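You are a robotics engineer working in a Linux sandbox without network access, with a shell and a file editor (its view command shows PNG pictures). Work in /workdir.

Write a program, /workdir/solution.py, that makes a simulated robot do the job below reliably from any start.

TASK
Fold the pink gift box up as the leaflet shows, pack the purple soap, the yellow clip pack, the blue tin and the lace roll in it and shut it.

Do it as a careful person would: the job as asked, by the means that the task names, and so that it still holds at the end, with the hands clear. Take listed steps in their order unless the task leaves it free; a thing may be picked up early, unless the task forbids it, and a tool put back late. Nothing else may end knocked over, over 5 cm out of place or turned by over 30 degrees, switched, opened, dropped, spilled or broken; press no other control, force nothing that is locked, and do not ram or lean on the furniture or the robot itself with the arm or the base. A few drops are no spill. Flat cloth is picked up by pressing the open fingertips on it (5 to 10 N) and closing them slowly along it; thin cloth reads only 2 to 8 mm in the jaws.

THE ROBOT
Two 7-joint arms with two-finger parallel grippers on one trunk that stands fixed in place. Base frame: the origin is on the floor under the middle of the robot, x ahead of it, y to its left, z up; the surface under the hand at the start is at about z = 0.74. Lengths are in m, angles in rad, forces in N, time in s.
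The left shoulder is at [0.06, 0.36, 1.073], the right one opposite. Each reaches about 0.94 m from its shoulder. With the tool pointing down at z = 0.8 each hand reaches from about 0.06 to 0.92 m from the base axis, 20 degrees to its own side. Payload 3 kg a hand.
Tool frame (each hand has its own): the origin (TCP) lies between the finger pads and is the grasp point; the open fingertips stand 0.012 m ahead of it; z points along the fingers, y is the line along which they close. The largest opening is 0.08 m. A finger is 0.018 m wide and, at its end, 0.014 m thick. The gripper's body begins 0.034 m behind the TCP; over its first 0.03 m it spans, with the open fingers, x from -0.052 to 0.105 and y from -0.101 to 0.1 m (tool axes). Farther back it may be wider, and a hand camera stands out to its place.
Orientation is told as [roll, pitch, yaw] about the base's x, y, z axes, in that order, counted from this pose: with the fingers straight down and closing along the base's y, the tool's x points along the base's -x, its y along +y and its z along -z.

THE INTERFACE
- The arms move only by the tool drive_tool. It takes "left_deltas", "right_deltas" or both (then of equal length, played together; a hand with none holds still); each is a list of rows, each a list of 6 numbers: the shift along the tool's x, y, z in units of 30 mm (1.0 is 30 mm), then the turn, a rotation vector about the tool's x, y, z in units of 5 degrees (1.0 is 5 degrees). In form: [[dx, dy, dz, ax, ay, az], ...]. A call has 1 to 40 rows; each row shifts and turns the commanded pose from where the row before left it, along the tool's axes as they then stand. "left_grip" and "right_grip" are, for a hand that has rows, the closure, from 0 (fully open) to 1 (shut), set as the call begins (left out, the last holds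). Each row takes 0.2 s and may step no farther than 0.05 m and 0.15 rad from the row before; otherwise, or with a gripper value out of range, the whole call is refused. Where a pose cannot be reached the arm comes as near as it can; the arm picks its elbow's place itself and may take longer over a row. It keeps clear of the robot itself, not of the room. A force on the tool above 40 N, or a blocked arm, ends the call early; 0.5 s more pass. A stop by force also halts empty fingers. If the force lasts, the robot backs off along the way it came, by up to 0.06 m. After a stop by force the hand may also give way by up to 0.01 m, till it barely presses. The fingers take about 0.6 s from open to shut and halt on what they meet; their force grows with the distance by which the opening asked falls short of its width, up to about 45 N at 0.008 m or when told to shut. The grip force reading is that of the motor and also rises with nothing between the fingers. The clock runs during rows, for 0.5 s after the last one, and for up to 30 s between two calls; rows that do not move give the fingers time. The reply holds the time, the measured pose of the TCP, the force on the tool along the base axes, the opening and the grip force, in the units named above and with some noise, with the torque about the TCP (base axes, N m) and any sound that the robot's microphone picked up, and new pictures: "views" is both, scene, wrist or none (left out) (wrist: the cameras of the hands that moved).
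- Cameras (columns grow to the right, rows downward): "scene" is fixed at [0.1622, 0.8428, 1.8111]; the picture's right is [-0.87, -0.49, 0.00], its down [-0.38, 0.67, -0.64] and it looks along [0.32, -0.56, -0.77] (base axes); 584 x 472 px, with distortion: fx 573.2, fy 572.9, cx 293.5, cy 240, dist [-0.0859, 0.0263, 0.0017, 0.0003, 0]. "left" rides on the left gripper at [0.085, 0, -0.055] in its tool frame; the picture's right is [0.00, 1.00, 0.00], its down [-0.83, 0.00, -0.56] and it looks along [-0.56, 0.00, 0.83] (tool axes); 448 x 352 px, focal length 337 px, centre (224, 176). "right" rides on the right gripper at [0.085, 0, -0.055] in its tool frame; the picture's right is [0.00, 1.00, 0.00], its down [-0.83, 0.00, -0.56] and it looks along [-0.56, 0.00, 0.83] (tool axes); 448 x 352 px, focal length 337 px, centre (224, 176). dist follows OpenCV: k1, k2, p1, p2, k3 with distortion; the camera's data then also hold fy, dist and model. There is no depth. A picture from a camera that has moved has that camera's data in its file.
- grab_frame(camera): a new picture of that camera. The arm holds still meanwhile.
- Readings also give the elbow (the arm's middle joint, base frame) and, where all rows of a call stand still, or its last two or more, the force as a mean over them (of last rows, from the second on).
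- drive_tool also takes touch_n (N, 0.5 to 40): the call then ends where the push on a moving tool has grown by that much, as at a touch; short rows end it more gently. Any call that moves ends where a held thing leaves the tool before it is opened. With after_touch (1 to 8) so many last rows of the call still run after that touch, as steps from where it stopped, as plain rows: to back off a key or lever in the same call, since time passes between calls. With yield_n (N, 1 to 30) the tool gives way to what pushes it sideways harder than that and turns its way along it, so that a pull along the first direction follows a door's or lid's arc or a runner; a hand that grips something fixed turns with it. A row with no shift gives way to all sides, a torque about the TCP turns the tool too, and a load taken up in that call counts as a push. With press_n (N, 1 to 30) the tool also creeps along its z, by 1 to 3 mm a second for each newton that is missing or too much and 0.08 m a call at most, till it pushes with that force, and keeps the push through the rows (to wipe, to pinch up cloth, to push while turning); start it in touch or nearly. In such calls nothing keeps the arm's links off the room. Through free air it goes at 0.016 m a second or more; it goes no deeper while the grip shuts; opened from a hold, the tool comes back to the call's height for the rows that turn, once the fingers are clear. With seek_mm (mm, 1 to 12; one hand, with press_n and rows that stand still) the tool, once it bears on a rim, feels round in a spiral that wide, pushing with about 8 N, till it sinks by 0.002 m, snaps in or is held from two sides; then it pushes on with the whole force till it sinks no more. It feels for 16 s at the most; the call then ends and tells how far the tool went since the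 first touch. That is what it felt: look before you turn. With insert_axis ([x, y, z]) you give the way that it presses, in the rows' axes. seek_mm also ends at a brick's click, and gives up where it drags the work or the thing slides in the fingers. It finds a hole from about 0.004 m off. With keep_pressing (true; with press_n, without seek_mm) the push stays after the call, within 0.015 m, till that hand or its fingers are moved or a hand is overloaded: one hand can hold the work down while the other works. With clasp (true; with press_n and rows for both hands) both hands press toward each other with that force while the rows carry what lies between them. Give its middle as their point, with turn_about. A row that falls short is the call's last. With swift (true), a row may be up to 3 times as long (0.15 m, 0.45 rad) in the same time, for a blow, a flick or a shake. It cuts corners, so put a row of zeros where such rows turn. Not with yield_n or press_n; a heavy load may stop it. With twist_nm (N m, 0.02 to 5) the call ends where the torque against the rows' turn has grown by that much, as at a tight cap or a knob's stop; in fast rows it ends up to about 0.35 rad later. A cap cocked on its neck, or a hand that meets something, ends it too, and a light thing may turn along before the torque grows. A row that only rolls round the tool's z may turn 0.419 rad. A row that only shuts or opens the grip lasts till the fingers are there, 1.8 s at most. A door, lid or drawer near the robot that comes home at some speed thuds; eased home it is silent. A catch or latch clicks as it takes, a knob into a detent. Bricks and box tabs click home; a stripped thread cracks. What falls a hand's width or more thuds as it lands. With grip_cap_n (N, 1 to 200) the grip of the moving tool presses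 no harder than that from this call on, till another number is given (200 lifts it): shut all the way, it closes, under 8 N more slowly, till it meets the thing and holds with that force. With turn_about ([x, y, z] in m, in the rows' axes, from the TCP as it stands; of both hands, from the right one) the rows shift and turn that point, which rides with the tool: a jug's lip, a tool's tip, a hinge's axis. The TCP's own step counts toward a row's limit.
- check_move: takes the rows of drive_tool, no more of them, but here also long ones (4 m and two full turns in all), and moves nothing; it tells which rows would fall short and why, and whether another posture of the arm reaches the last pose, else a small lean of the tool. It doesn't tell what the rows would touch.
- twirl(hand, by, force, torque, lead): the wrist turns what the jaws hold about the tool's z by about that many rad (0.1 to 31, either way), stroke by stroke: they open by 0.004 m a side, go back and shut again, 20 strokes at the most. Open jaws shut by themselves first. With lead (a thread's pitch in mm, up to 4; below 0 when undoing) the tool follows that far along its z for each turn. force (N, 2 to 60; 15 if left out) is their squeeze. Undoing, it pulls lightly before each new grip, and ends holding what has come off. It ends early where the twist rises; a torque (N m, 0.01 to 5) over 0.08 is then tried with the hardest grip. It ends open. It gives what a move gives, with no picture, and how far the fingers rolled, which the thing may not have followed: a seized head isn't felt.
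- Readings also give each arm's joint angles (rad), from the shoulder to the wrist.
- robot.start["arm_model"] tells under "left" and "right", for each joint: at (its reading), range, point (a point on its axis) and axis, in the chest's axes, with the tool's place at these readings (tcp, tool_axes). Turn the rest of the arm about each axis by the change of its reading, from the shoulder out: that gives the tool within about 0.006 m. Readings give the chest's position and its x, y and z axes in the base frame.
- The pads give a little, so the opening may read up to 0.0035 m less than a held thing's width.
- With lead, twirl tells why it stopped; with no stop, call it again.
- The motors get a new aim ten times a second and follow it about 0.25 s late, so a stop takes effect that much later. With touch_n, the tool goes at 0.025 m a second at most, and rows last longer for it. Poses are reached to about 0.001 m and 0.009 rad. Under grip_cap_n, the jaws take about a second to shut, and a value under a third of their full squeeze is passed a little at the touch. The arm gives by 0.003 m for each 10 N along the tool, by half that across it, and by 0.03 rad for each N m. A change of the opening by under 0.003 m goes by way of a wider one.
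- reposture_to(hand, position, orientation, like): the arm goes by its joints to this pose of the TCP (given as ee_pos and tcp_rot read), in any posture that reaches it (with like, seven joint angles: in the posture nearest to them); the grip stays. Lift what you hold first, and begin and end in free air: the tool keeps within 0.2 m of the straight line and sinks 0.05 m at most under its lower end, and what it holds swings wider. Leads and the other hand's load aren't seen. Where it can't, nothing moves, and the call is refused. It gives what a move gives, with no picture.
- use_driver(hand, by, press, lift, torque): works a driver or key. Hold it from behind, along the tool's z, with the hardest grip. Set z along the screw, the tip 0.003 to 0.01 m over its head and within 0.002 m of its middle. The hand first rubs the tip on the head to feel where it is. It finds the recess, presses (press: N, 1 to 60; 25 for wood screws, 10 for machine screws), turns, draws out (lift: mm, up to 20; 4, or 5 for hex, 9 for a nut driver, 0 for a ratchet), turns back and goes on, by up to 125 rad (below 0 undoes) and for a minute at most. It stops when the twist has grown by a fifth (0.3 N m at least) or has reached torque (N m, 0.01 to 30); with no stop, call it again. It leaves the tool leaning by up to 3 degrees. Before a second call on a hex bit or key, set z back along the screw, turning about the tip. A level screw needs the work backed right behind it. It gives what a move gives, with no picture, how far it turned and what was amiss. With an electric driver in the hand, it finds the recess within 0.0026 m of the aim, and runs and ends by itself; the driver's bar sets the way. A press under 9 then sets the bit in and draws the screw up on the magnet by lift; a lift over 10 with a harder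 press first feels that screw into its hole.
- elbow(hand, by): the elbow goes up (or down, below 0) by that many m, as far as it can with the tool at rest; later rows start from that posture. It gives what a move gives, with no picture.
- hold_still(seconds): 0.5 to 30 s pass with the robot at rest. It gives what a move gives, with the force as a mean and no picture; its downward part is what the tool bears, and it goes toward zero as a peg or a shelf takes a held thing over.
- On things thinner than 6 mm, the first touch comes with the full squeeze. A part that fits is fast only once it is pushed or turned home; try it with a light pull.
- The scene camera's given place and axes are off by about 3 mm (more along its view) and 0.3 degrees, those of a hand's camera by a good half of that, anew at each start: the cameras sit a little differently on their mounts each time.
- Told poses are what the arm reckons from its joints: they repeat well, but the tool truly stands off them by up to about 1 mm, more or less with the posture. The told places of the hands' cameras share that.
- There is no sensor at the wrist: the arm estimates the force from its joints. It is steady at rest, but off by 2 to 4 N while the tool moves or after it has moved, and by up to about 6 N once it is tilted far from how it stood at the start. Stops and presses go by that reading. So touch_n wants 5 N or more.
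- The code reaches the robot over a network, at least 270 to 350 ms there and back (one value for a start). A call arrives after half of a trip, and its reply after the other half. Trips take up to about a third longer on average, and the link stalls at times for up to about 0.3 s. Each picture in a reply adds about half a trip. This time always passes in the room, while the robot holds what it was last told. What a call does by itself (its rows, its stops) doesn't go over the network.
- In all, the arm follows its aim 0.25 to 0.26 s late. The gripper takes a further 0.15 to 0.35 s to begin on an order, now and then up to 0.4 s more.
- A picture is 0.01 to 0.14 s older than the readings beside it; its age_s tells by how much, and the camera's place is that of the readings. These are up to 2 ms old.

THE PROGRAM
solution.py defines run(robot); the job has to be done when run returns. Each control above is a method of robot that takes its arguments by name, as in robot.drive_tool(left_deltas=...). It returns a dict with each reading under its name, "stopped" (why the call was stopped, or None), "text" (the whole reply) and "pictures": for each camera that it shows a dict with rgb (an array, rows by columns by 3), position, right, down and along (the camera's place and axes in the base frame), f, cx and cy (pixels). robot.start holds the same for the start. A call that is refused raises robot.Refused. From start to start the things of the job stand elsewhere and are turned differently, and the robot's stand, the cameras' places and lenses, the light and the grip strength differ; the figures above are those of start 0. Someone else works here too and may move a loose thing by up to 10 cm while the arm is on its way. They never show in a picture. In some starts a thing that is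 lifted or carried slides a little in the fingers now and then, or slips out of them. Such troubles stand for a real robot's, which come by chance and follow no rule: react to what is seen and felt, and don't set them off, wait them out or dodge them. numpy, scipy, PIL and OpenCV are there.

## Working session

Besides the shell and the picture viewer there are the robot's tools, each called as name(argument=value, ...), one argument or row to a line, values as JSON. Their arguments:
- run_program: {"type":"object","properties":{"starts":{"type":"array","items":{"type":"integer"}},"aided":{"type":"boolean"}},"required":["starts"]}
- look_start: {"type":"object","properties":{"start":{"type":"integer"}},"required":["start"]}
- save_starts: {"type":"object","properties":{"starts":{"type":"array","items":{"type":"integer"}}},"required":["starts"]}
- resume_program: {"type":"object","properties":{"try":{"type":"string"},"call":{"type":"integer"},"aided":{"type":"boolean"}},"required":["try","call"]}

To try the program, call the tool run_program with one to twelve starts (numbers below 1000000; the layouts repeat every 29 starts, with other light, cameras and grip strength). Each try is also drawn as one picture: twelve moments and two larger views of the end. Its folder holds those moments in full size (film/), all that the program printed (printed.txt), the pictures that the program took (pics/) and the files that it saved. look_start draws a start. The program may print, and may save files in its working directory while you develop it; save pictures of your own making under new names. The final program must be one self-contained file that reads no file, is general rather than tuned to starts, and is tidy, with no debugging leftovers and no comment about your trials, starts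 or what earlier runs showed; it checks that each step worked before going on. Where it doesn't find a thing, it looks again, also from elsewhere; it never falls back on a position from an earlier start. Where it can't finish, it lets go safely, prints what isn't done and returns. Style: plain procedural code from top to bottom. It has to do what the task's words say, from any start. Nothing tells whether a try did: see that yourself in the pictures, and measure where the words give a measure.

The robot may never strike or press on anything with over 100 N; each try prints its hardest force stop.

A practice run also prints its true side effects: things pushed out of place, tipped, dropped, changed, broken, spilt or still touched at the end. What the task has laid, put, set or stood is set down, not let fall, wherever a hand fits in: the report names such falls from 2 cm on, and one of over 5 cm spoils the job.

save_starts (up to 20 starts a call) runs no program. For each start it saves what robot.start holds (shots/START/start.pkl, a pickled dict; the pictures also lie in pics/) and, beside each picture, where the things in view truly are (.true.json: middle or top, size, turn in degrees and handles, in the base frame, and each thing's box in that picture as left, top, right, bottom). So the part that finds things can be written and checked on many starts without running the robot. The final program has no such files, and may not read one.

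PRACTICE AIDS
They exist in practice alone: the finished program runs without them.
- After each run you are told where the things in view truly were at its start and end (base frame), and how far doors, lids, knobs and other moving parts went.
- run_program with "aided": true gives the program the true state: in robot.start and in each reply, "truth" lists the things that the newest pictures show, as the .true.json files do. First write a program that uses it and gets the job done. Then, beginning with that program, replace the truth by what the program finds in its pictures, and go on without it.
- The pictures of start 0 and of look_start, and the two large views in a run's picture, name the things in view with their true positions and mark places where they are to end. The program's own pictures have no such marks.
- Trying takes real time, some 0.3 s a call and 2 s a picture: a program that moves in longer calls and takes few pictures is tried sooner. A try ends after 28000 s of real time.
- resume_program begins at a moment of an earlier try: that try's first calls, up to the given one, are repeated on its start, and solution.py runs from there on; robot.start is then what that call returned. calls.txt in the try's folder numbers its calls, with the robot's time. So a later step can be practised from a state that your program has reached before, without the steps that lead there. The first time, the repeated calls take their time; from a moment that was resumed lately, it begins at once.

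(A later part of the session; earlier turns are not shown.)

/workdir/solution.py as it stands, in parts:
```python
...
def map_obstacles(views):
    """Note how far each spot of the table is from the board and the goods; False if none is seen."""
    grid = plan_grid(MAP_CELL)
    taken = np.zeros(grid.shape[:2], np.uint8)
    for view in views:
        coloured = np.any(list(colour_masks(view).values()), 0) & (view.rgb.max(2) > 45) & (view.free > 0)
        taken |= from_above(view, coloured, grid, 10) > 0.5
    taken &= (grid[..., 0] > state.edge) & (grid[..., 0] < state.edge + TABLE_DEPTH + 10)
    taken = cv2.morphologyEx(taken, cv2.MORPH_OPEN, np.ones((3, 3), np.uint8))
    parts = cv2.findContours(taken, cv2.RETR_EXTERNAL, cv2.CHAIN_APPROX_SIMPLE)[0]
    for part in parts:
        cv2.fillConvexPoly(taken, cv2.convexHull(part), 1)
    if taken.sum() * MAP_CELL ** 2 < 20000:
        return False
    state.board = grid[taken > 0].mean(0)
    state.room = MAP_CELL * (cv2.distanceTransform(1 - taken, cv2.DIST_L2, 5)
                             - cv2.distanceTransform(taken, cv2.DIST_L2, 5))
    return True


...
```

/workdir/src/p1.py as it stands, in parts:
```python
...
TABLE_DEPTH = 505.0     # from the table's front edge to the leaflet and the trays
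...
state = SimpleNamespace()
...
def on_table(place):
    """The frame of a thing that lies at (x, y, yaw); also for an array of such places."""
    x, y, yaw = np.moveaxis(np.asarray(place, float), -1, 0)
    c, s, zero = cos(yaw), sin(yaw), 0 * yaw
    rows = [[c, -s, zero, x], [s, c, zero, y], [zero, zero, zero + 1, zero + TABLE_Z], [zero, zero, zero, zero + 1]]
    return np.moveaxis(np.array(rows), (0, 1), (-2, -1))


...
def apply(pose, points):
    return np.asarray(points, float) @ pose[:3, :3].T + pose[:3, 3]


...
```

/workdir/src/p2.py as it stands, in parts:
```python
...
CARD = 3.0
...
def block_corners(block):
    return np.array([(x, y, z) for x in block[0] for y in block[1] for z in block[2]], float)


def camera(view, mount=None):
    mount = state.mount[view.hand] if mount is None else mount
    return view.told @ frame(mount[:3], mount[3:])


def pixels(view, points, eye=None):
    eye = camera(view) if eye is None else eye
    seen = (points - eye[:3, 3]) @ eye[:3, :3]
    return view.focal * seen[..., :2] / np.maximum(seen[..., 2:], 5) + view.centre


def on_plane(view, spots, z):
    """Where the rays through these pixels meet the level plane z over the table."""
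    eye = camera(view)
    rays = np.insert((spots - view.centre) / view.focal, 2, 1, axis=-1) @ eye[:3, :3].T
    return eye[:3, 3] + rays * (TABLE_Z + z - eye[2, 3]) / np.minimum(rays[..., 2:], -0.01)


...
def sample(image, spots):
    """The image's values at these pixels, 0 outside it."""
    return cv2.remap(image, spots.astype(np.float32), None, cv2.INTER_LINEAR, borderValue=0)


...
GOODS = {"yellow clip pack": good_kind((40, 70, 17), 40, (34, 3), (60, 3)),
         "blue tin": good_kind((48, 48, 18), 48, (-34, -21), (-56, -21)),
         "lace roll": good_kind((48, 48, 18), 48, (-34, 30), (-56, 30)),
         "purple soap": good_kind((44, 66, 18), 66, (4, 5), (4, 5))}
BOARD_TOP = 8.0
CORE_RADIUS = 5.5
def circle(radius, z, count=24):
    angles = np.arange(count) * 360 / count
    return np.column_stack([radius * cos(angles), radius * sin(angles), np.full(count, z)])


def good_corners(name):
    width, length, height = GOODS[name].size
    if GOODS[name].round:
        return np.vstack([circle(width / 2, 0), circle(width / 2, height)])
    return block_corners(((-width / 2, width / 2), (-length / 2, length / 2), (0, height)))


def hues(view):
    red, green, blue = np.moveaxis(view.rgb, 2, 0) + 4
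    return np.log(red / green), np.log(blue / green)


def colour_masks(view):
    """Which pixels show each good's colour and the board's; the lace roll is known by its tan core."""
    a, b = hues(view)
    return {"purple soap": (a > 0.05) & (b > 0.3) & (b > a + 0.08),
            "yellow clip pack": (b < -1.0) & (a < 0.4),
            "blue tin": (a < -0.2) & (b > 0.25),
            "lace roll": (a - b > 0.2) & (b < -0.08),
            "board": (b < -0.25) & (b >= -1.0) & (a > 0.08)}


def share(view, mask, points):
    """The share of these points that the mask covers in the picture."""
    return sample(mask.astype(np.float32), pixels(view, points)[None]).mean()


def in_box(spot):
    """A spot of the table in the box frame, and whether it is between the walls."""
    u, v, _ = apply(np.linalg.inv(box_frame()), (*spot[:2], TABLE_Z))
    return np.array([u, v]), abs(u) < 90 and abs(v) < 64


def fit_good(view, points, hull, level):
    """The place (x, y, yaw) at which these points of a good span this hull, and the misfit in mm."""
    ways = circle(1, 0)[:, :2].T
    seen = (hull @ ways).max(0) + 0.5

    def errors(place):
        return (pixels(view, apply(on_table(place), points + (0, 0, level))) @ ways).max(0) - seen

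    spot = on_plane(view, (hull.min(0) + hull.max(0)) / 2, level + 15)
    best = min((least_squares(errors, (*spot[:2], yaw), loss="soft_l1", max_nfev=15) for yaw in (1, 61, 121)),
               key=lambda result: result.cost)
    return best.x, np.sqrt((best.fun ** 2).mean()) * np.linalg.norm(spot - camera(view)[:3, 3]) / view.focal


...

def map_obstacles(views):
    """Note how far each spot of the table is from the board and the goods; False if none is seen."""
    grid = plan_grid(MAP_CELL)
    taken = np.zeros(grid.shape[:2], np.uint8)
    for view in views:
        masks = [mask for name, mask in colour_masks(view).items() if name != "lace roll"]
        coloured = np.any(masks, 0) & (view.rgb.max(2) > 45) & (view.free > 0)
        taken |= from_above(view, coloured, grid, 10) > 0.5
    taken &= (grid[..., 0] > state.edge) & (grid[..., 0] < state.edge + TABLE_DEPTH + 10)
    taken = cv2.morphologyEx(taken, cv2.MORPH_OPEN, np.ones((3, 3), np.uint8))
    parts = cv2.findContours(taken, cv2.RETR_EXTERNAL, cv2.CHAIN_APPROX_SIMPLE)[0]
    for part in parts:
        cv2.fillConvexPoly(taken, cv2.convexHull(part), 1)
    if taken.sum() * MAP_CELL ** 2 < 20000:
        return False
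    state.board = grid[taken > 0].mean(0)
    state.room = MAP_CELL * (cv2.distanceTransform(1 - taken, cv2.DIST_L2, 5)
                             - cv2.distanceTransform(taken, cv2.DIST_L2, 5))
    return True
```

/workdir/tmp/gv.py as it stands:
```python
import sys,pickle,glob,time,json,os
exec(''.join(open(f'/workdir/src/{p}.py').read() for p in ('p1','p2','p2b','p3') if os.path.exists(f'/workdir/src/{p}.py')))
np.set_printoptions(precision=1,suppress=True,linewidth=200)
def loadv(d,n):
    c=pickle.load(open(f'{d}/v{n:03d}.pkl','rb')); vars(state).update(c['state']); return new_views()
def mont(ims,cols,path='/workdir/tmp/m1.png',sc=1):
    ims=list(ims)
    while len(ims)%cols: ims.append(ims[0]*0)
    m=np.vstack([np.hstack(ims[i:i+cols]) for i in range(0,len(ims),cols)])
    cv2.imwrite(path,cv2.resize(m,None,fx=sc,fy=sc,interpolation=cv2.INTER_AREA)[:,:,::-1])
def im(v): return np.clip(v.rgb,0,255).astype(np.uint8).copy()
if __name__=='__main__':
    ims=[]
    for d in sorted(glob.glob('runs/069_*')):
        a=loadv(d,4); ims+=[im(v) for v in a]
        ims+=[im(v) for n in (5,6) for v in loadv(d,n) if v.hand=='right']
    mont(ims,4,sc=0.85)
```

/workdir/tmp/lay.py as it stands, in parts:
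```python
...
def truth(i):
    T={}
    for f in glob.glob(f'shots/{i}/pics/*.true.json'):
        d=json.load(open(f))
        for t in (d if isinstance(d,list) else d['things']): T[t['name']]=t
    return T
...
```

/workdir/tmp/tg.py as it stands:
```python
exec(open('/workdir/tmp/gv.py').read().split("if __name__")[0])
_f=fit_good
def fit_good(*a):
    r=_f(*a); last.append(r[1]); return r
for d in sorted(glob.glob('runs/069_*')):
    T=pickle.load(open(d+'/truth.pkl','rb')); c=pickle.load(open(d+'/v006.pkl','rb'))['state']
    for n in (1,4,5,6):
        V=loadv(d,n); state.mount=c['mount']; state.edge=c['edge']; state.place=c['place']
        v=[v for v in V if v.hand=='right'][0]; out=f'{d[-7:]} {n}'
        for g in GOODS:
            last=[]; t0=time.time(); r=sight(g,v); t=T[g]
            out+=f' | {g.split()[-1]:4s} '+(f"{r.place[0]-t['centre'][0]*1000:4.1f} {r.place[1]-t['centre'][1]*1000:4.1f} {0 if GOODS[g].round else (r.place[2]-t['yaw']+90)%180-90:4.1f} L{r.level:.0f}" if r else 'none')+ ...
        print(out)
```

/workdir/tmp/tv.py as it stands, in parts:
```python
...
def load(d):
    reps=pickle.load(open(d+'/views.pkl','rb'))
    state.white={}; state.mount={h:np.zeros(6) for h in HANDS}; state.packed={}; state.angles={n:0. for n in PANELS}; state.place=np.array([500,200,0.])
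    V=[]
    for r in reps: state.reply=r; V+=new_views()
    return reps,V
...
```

View /workdir/tmp/m1.png

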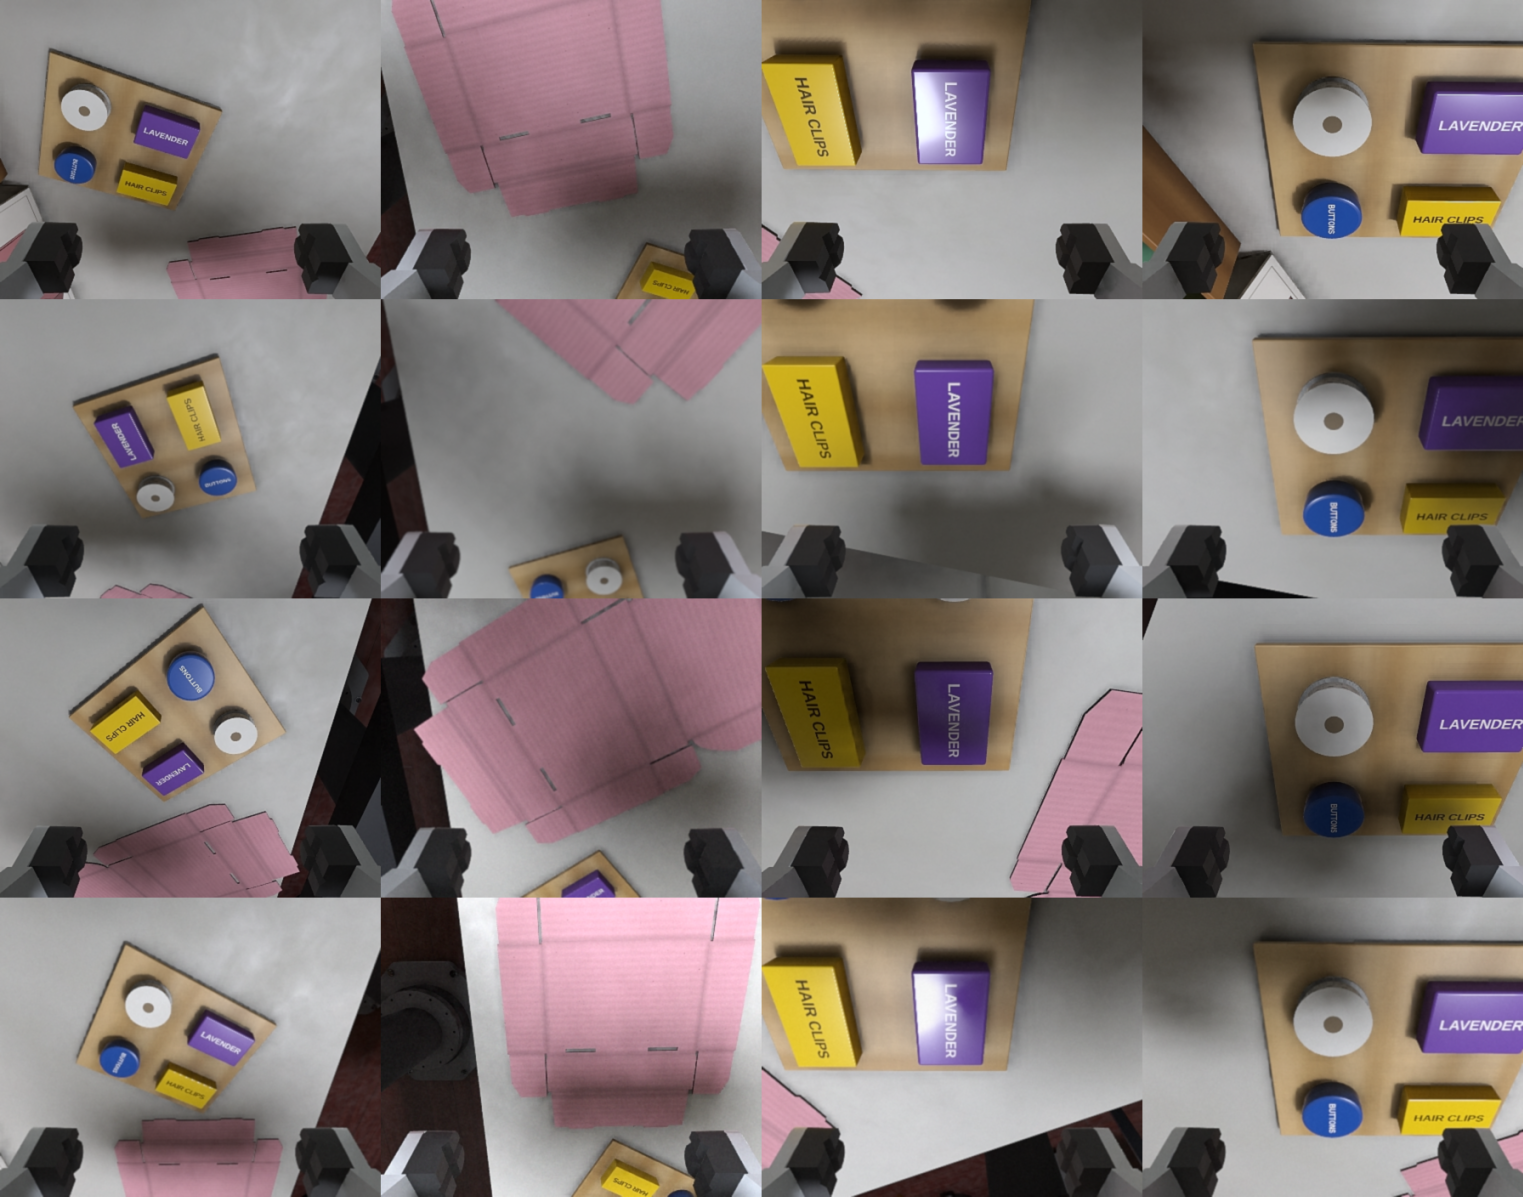

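```bash
cd /workdir && cat > tmp/tz.py <<'E'
exec(open('/workdir/tmp/gv.py').read().split("if __name__")[0])
ims=[]
for d in sorted(glob.glob('runs/069_*')):
    T=pickle.load(open(d+'/truth.pkl','rb')); c=pickle.load(open(d+'/v006.pkl','rb'))['state']
    for n,g in ((6,'blue tin'),(4,'blue tin'),(5,'purple soap'),(4,'purple soap'),(4,'yellow clip pack')):
        V=loadv(d,n); state.mount=c['mount']
        v=[v for v in V if v.hand=='right'][0]; t=T[g]
        P=pixels(v,apply(on_table((t['centre'][0]*1000,t['centre'][1]*1000,t['yaw'])),good_corners(g)+(0,0,8)))
        cc=P.mean(0); h=np.abs(P-cc).max()*1.25; sc=130/h
        M=np.array([[sc,0,130-sc*cc[0]],[0,sc,130-sc*cc[1]]])
        I=cv2.warpAffine((np.clip(v.rgb/255,0,1)**0.6*255).astype(np.uint8),M,(260,260),flags=cv2.INTER_CUBIC)
        for p in P: cv2.circle(I,tuple(np.round((p-cc)*sc+130).astype(int).tolist()),1,(255,0,0),-1)
        ims.append(I)
mont(ims,5)
E
python3 tmp/tz.py
```

```text
(no output)
```

View /workdir/tmp/m1.png

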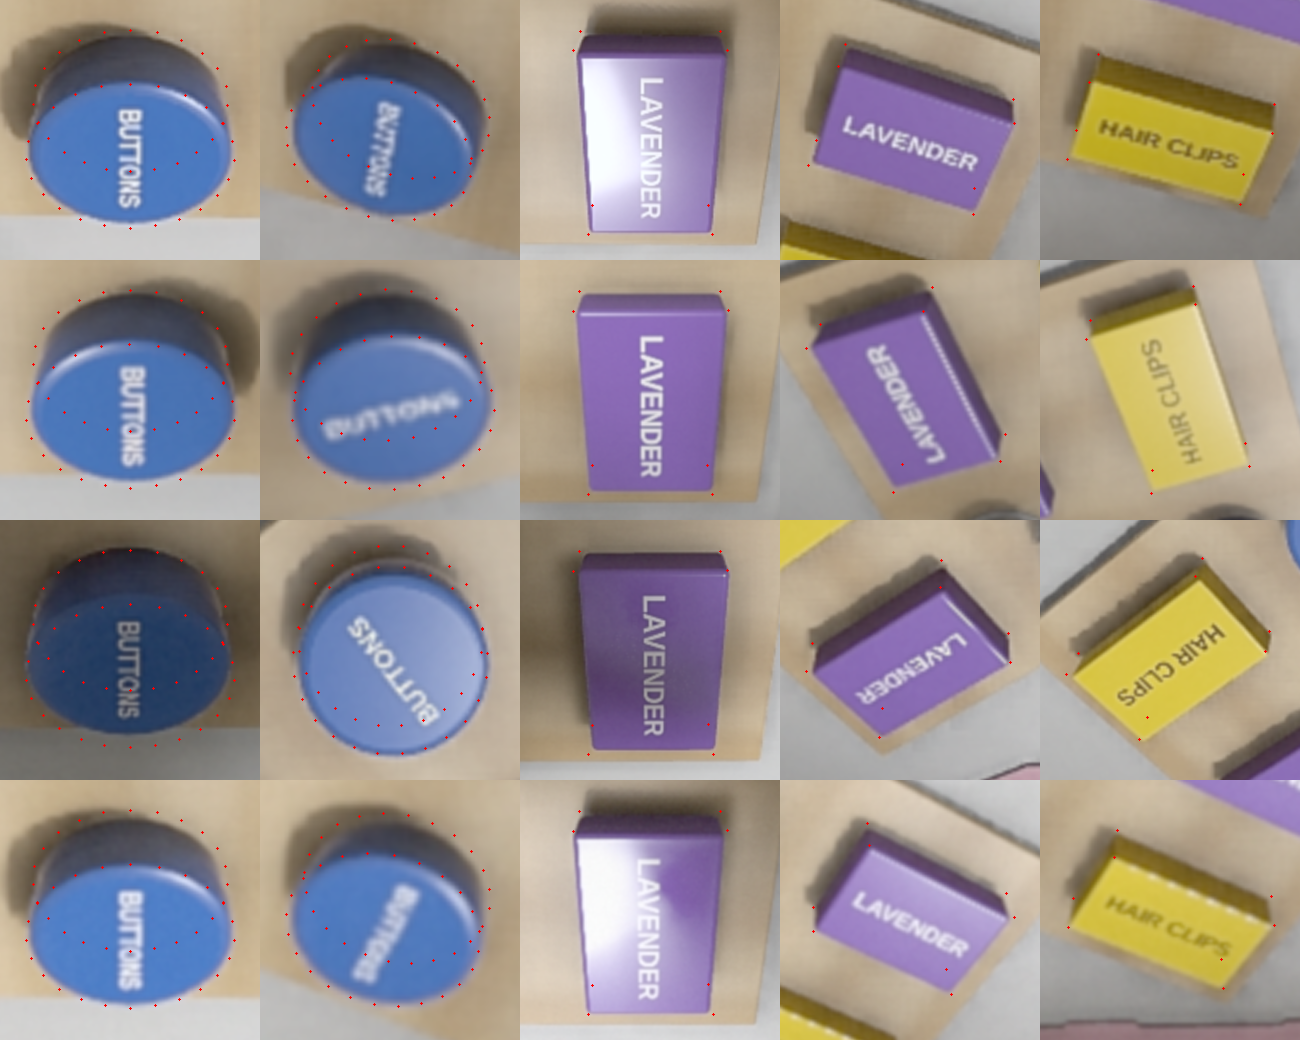

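```bash
cd /workdir && python3 - <<'E'
s=open('src/p2.py').read()
a=s.index('def good_corners(name):'); b=s.index('def hues(view):')
s=s[:a]+'''def good_rim(name, z, inset=0):
    width, length, _ = GOODS[name].size
    if GOODS[name].round:
        return circle(width / 2 - inset, z)
    return block_corners(((inset - width / 2, width / 2 - inset), (inset - length / 2, length / 2 - inset), (z,)))


'''+s[b:]
a=s.index('def fit_good('); b=s.index('def map_obstacles')
s=s[:a]+'''def fit_good(name, view, hull, level):
    """The place (x, y, yaw) of a good whose top, and maybe its sides, span this hull, and the misfit."""
    height = level + GOODS[name].size[2]
    if name == "lace roll":
        top = solid = circle(CORE_RADIUS, height)
    else:
        top = good_rim(name, height - 0.5, 0.8)
        solid = np.vstack([top, good_rim(name, level + 1, 0.8)])
    ways = circle(1, 0)[:, :2].T
    seen = (hull @ ways).max(0) + 0.5

    def errors(place):
        least, most = ((pixels(view, apply(on_table(place), points)) @ ways).max(0) for points in (top, solid))
        return seen - np.clip(seen, least, most)

    spot = on_plane(view, (hull.min(0) + hull.max(0)) / 2, height)
    best = min((least_squares(errors, (*spot[:2], yaw), loss="soft_l1", max_nfev=15) for yaw in (1, 61, 121)),
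               key=lambda result: result.cost)
    return best.x, np.sqrt((best.fun ** 2).mean()) * np.linalg.norm(spot - camera(view)[:3, 3]) / view.focal


def sight(name, view):
    """Where a good lies flat in this picture: its place and the height of what it lies on, or None."""
    masks, (a, b) = colour_masks(view), hues(view)
    height = GOODS[name].size[2]
    mask = cv2.morphologyEx((masks[name] & (view.rgb.max(2) > 20)).astype(np.uint8), cv2.MORPH_OPEN, np.ones((2, 2)))
    count, parts = cv2.connectedComponents(cv2.dilate(mask, np.ones((5, 5) if name == "lace roll" else (11, 11))))
    clear = cv2.erode(view.free, np.ones((3, 3)), borderValue=0) > 0
    found = []
    for number in range(1, count):
        blob = (parts == number) & (mask > 0)
        if blob.sum() < 30 or not clear[blob].all():
            continue
        hull = cv2.convexHull(np.argwhere(blob)[:, ::-1].astype(np.float32))[:, 0] - 0.5
        spot = on_plane(view, (hull.min(0) + hull.max(0)) / 2, height + 4)
        if not state.edge < spot[0] < state.edge + TABLE_DEPTH + 10:
            continue
        if name == "lace roll" and share(view, np.hypot(a, b) < 0.12, spot + circle(15, 0)) < 0.85:
            continue
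        on_board = share(view, masks["board"], spot + circle(38, -height)) > 0.25
        level = CARD if in_box(spot)[1] else BOARD_TOP * on_board
        place, misfit = fit_good(name, view, hull, level)
        if misfit < 2.0:
            found.append((misfit, SimpleNamespace(place=place, level=level)))
    return min(found, key=lambda one: one[0])[1] if found else None


'''+s[b:]
s=s.replace('''            "lace roll": (a - b > 0.2) & (b < -0.08),
            "board": (b < -0.25) & (b >= -1.0) & (a > 0.08)}''','''            "lace roll": tan, "board": tan}''')
s=s.replace('''    a, b = hues(view)
    return {"purple''','''    a, b = hues(view)
    tan = (a - b > 0.2) & (b < -0.08) & (b >= -1.0)
    return {"purple''')
s=s.replace('''        masks = [mask for name, mask in colour_masks(view).items() if name != "lace roll"]
        coloured = np.any(masks, 0) &''','''        coloured = np.any(list(colour_masks(view).values()), 0) &''')
open('src/p2.py','w').write(s)
E
python3 tmp/tg.py
```

```text
start14 1 | pack -1.8 -1.8 -1.7 L8 m0.6 | tin  none m9.0 | roll none m9.0 | soap -1.8 -1.9 -0.8 L8 m0.7
start14 4 | pack -1.3 -0.6  0.2 L8 m0.6 | tin  -1.7 -0.6  0.0 L8 m0.3 | roll -1.1  0.8  0.0 L8 m0.3 | soap -1.4 -0.8 -0.6 L8 m0.3
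start14 5 | pack none m9.0 | tin  none m9.0 | roll none m9.0 | soap -0.4 -0.4 -0.5 L8 m0.2
start14 6 | pack none m9.0 | tin  -0.4 -0.1  0.0 L8 m0.2 | roll -0.2  0.7  0.0 L8 m0.2 | soap none m9.0
start20 1 | pack none m9.0 | tin  none m9.0 | roll none m9.0 | soap  0.6 -1.6 -1.1 L8 m0.8
start20 4 | pack none m5.0 | tin   0.3 -0.8  0.0 L8 m0.7 | roll none m9.0 | soap -0.5 -0.8 -2.3 L8 m0.4
start20 5 | pack  0.5  0.2  0.1 L8 m0.1 | tin  none m9.0 | roll none m9.0 | soap  0.2  0.8 -0.0 L8 m0.1
start20 6 | pack none m9.0 | tin   1.3 -0.5  0.0 L8 m0.2 | roll -0.1 -0.5  0.0 L8 m0.4 | soap none m9.0
_start6 1 | pack none m9.0 | tin  -0.3  1.8  0.0 L8 m0.9 | roll -0.7  2.0  0.0 L8 m1.7 | soap none m9.0
_start6 4 | pack -1.8  1.1  1.2 L8 m0.3 | tin  -0.3  1.5  0.0 L8 m1.2 | roll -0.7  1.5  0.0 L8 m0.9 | soap -1.5  0.5  1.8 L8 m0.6
_start6 5 | pack -3.0  1.5  0.4 L8 m0.3 | tin  none m9.0 | roll none m9.0 | soap -1.7  0.3  0.2 L8 m0.2
_start6 6 | pack none m9.0 | tin  -2.2  2.7  0.0 L8 m0.3 | roll -0.6  0.1  0.0 L8 m0.1 | soap none m9.0
_start7 1 | pack -1.1 -2.0 -0.4 L8 m0.7 | tin  -1.5 -0.3  0.0 L8 m0.8 | roll none m9.0 | soap -0.7 -0.9 -0.2 L8 m0.8
_start7 4 | pack -0.3 -0.2 -0.6 L8 m0.5 | tin  -0.7  0.6  0.0 L8 m0.6 | roll -0.6  1.6  0.0 L8 m1.0 | soap  0.2  0.1 -0.6 L8 m0.6
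_start7 5 | pack none m9.0 | tin  none m9.0 | roll none m9.0 | soap -0.2  0.5 -0.4 L8 m0.2
_start7 6 | pack none m9.0 | tin  -0.2  0.4  0.0 L8 m0.2 | roll  0.3  1.0  0.0 L8 m0.2 | soap none m9.0
```

```bash
cd /workdir && cat > tmp/th.py <<'E'
exec(open('/workdir/tmp/gv.py').read().split("if __name__")[0])
for d in sorted(glob.glob('runs/069_*')):
    T=pickle.load(open(d+'/truth.pkl','rb')); c=pickle.load(open(d+'/v006.pkl','rb'))['state']
    for n in (1,4,6):
        V=loadv(d,n); state.mount=c['mount']
        v=[v for v in V if v.hand=='right'][0]; a,b=hues(v); out=f'{d[-7:]} {n}'
        def at(g,P):
            t=T[g]; S=pixels(v,apply(on_table((t['centre'][0]*1000,t['centre'][1]*1000,t['yaw'])),P))
            ok=sample(v.free.astype(np.float32),S[None])[0]>0.9
            if not ok.any(): return '-'
            A,B=sample(a,S[None])[0][ok],sample(b,S[None])[0][ok]
            return f'a{A.min():.2f}..{A.max():.2f} b{B.min():.2f}..{B.max():.2f}'
        out+=' Y '+at('yellow clip pack',good_rim('yellow clip pack',25,4))
        out+=' | B '+at('blue tin',circle(33,8,8))
        out+=' | core '+at('lace roll',circle(2.5,26,6))+' | lace '+at('lace roll',circle(15,26,8))
        print(out)
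E
python3 tmp/th.py
```

```text
start14 1 Y a0.15..0.15 b-1.77..-1.15 | B a0.17..0.21 b-0.35..-0.29 | core a0.11..0.12 b-0.17..-0.15 | lace a-0.01..0.00 b0.00..0.01
start14 4 Y a0.16..0.17 b-1.99..-1.62 | B a-0.53..0.20 b-0.35..0.64 | core a0.11..0.12 b-0.18..-0.17 | lace a-0.00..0.00 b0.01..0.01
start14 6 Y a0.15..0.15 b-1.84..-1.57 | B a-0.55..0.20 b-0.33..0.67 | core a0.11..0.12 b-0.18..-0.16 | lace a-0.00..0.01 b-0.02..0.01
start20 1 Y a0.04..0.04 b-0.13..-0.06 | B a-0.07..0.12 b-0.16..0.26 | core a0.07..0.08 b-0.11..-0.09 | lace a0.00..0.01 b-0.01..-0.00
start20 4 Y a0.12..0.14 b-1.11..-0.64 | B a-0.45..0.17 b-0.26..0.64 | core a0.09..0.11 b-0.14..-0.13 | lace a-0.00..0.01 b-0.00..0.00
start20 6 Y a0.16..0.17 b-1.61..-0.99 | B a-0.58..0.20 b-0.36..0.69 | core a0.10..0.11 b-0.16..-0.14 | lace a-0.01..0.00 b0.00..0.01
_start6 1 Y a0.10..0.13 b-0.89..-0.40 | B a0.11..0.15 b-0.25..-0.16 | core a0.10..0.10 b-0.14..-0.10 | lace a-0.01..-0.00 b0.01..0.02
_start6 4 Y a0.14..0.15 b-1.56..-1.38 | B a0.01..0.17 b-0.24..0.13 | core a0.10..0.11 b-0.13..-0.13 | lace a-0.01..-0.01 b0.01..0.02
_start6 6 Y a0.15..0.20 b-1.53..-0.53 | B a-0.26..0.23 b-0.40..0.52 | core a0.11..0.14 b-0.18..-0.17 | lace a-0.01..0.01 b-0.01..0.01
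_start7 1 Y a0.12..0.13 b-1.41..-1.02 | B a-0.28..0.17 b-0.31..0.56 | core a0.08..0.09 b-0.14..-0.11 | lace a-0.01..-0.00 b0.01..0.02
_start7 4 Y a0.14..0.16 b-1.62..-1.18 | B a-0.35..0.19 b-0.32..0.62 | core a0.09..0.11 b-0.16..-0.14 | lace a-0.01..-0.00 b0.01..0.01
_start7 6 Y a0.13..0.14 b-1.79..-1.42 | B a-0.57..0.18 b-0.34..0.68 | core a0.11..0.12 b-0.18..-0.15 | lace a-0.01..0.02 b-0.02..0.01
```

```bash
cd /workdir && python3 - <<'E'
s=open('src/p2.py').read()
a=s.index('    tan = (a - b > 0.2)'); b=s.index('def share(')
s=s[:a]+'''    return {"purple soap": (a > 0.05) & (b > 0.3) & (b > a + 0.08),
            "yellow clip pack": (b < -0.35) & (b < -3 * a) & (a > 0),
            "blue tin": (a < -0.2) & (b > 0.25),
            "lace roll": (a - b > 0.14) & (b < -0.06),
            "board": (a - b > 0.2) & (b < -0.08)}


'''+s[b:]
s=s.replace('''        coloured = np.any(list(colour_masks(view).values()), 0) &''','''        masks = [mask for name, mask in colour_masks(view).items() if name != "lace roll"]
        coloured = np.any(masks, 0) &''')
open('src/p2.py','w').write(s)
E
python3 tmp/tg.py; cat old/e14.py old/e17.py
```

```text
start14 1 | pack -0.8  1.9 -2.0 L8 m1.1 | tin  none m9.0 | roll -1.2  0.8  0.0 L8 m0.3 | soap -1.8 -1.9 -0.8 L8 m0.7
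start14 4 | pack -1.0  1.0 -1.9 L8 m0.9 | tin  -1.7 -0.6  0.0 L8 m0.3 | roll -1.1  0.7  0.0 L8 m0.4 | soap -1.4 -0.8 -0.6 L8 m0.3
start14 5 | pack none m9.0 | tin  none m9.0 | roll none m9.0 | soap -0.4 -0.4 -0.5 L8 m0.2
start14 6 | pack none m9.0 | tin  -0.4 -0.1  0.0 L8 m0.2 | roll -0.3  0.7  0.0 L8 m0.4 | soap none m9.0
start20 1 | pack none m9.0 | tin  none m9.0 | roll none m9.0 | soap  0.6 -1.6 -1.1 L8 m0.8
start20 4 | pack -0.3  0.2  0.9 L8 m0.6 | tin   0.3 -0.8  0.0 L8 m0.7 | roll -0.9  0.8  0.0 L8 m0.8 | soap -0.5 -0.8 -2.3 L8 m0.4
start20 5 | pack none m9.0 | tin  none m9.0 | roll none m9.0 | soap  0.2  0.8 -0.0 L8 m0.1
start20 6 | pack none m9.0 | tin   1.3 -0.5  0.0 L8 m0.2 | roll -0.1 -0.5  0.0 L8 m0.1 | soap none m9.0
_start6 1 | pack -1.0  2.4  1.9 L8 m0.7 | tin  -0.3  1.8  0.0 L8 m0.9 | roll -0.7  1.7  0.0 L8 m0.7 | soap none m9.0
_start6 4 | pack -1.4  2.5 -0.4 L8 m0.7 | tin  -0.3  1.5  0.0 L8 m1.2 | roll -0.8  1.2  0.0 L8 m0.2 | soap -1.5  0.5  1.8 L8 m0.6
_start6 5 | pack -2.3  1.2  0.6 L8 m0.6 | tin  none m9.0 | roll none m9.0 | soap -1.7  0.3  0.2 L8 m0.2
_start6 6 | pack none m9.0 | tin  -2.2  2.7  0.0 L8 m0.3 | roll -0.6  0.2  0.0 L8 m0.3 | soap none m9.0
_start7 1 | pack -0.5  2.5 -1.0 L8 m0.9 | tin  -1.5 -0.3  0.0 L8 m0.8 | roll none m9.0 | soap -0.7 -0.9 -0.2 L8 m0.8
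_start7 4 | pack  0.3  2.6 -0.8 L8 m0.7 | tin  -0.7  0.6  0.0 L8 m0.6 | roll -0.6  1.5  0.0 L8 m0.3 | soap  0.2  0.1 -0.6 L8 m0.6
_start7 5 | pack none m9.0 | tin  none m9.0 | roll none m9.0 | soap -0.2  0.5 -0.4 L8 m0.2
_start7 6 | pack none m9.0 | tin  -0.2  0.4  0.0 L8 m0.2 | roll  0.3  1.0  0.0 L8 m0.2 | soap none m9.0
def vs(s,psi,out,BW=90,sp=92,be=50,ga=10,o=34,up=0):
    e=np.array([0,C(psi),S(psi)]);n=np.array([0,-S(psi),C(psi)]);u=np.array([s,0,0.])
    h=np.array([0,66.6+49*C(BW),1.5+49*S(BW)])
    y=u*S(be)+n*C(be); z=(-u*C(be)+n*S(be))*C(ga)-e*S(ga)
    R=ori(y,z)
    if R[1,0]>0: R=ori(-y,z)
    P=h+e*sp+u*(89+out)+n*(o*C(be)-1.5-up)-y*o/2
    return tipR(*P,R,at=(9,0,12))
def run(robot):
    init(robot);A(); setbox();G.quiet=1
    K,H='right','left';PS=138
    go(right=tip(100,120,220,270),left=tip(-100,-100,150,90))
    h=lambda z: tip(0,-64,z,90,-40,at=(9,0,12))
    go(left=h(80),left_grip=1-50/80);go(left=h(56),step=0.01);go(left=h(49),step=0.003,hold=1)
    k=lambda v,z: tip(35,v+9,z,270)
    go(right=[k(215,200),k(215,82)],right_grip=0.95)
    P=[k(66.6+174.5*C(a)+1.5*S(a),1.5+173*S(a)-np.interp(a,(43,90),(33,10))) for a in range(43,89,3)]
    q=lambda a,r: k(66.6+r*C(a)+1.5*S(a),50.5+r*S(a)-1.5*C(a))
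    go(right=P+[q(a,np.interp(a,(90,180),(112,100))) for a in range(93,PS+1,3)],tag='pushed');A()
    go(left=h(60),step=0.003);A(cam='left');go(left=[tip(-60,-120,110,90,-20),tip(-200,-80,150,90)]);A()
    print(clear(q(PS,106),vs(-1,PS,22)))
    go(left=[vs(-1,PS,60,up=30),vs(-1,PS,22,up=8),vs(-1,PS,22)],left_grip=1-34/80);A()
    go(right=shift('right',(0,10,20)),step=0.005)
    go(right=[tip(200,60,200,180),tip(220,0,180,90),vs(1,PS,60,up=30),vs(1,PS,22,up=8),vs(1,PS,22)],right_grip=1-34/80);A()
    for out,p in ((10,135),(0,133),(-4,133)):
        go(left=vs(-1,p,out),right=vs(1,p,out),step=0.005,hold=1,tag='in');A()
    for a0,a1 in ((134,142),(142,150),(150,156)):
        r=range(a0+2,a1+1,2)
        go(left=[vs(-1,a,-4) for a in r],right=[vs(1,a,-4) for a in r],tag='dn');A()
def vs(s,psi,out,BW=90,sp=92,be=50,ga=10,o=34,up=0):
    e=np.array([0,C(psi),S(psi)]);n=np.array([0,-S(psi),C(psi)]);u=np.array([s,0,0.])
    h=np.array([0,66.6+49*C(BW),1.5+49*S(BW)])
    y=u*S(be)+n*C(be); z=(-u*C(be)+n*S(be))*C(ga)-e*S(ga)
    R=ori(y,z)
    if R[1,0]>0: R=ori(-y,z)
    P=h+e*sp+u*(89+out)+n*(o*C(be)-1.5-up)-y*o/2
    return tipR(*P,R,at=(9,0,12))
def run(robot):
    init(robot);A(); setbox([0.527,0.1],-102);G.quiet=1
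    for h,s in (('left',-1),('right',1)): G.cmd[h]=vs(s,156,-4)
    r=range(158,165,2)
    go(left=[vs(-1,a,-2) for a in r],right=[vs(1,a,-2) for a in r],tag='dn');A()
    go(left=vs(-1,164,6),right=vs(1,164,6),step=0.004);A()
    go(left=vs(-1,164,12,up=10),right=vs(1,164,12,up=10),step=0.004);A()
    go(left=vs(-1,164,60,up=50),right=vs(1,164,60,up=50),step=0.01);A();wait(5);A();setbox()
    go(left=tip(-250,0,200,90),right=tip(100,0,200,90))
    go(right=tip(0,-25,130,90),right_grip=0.95)
    for z in (90,75,65,55,48):
        go(right=tip(0,-25,z,90),step=0.004,hold=2,tag='p');A(cam='right')
    wait(3)
    for z in (53,60,100):
        go(right=tip(0,-25,z,90),step=0.004,hold=2);A(cam='right')
    for i in range(3): wait(10);A(cam='right')
```

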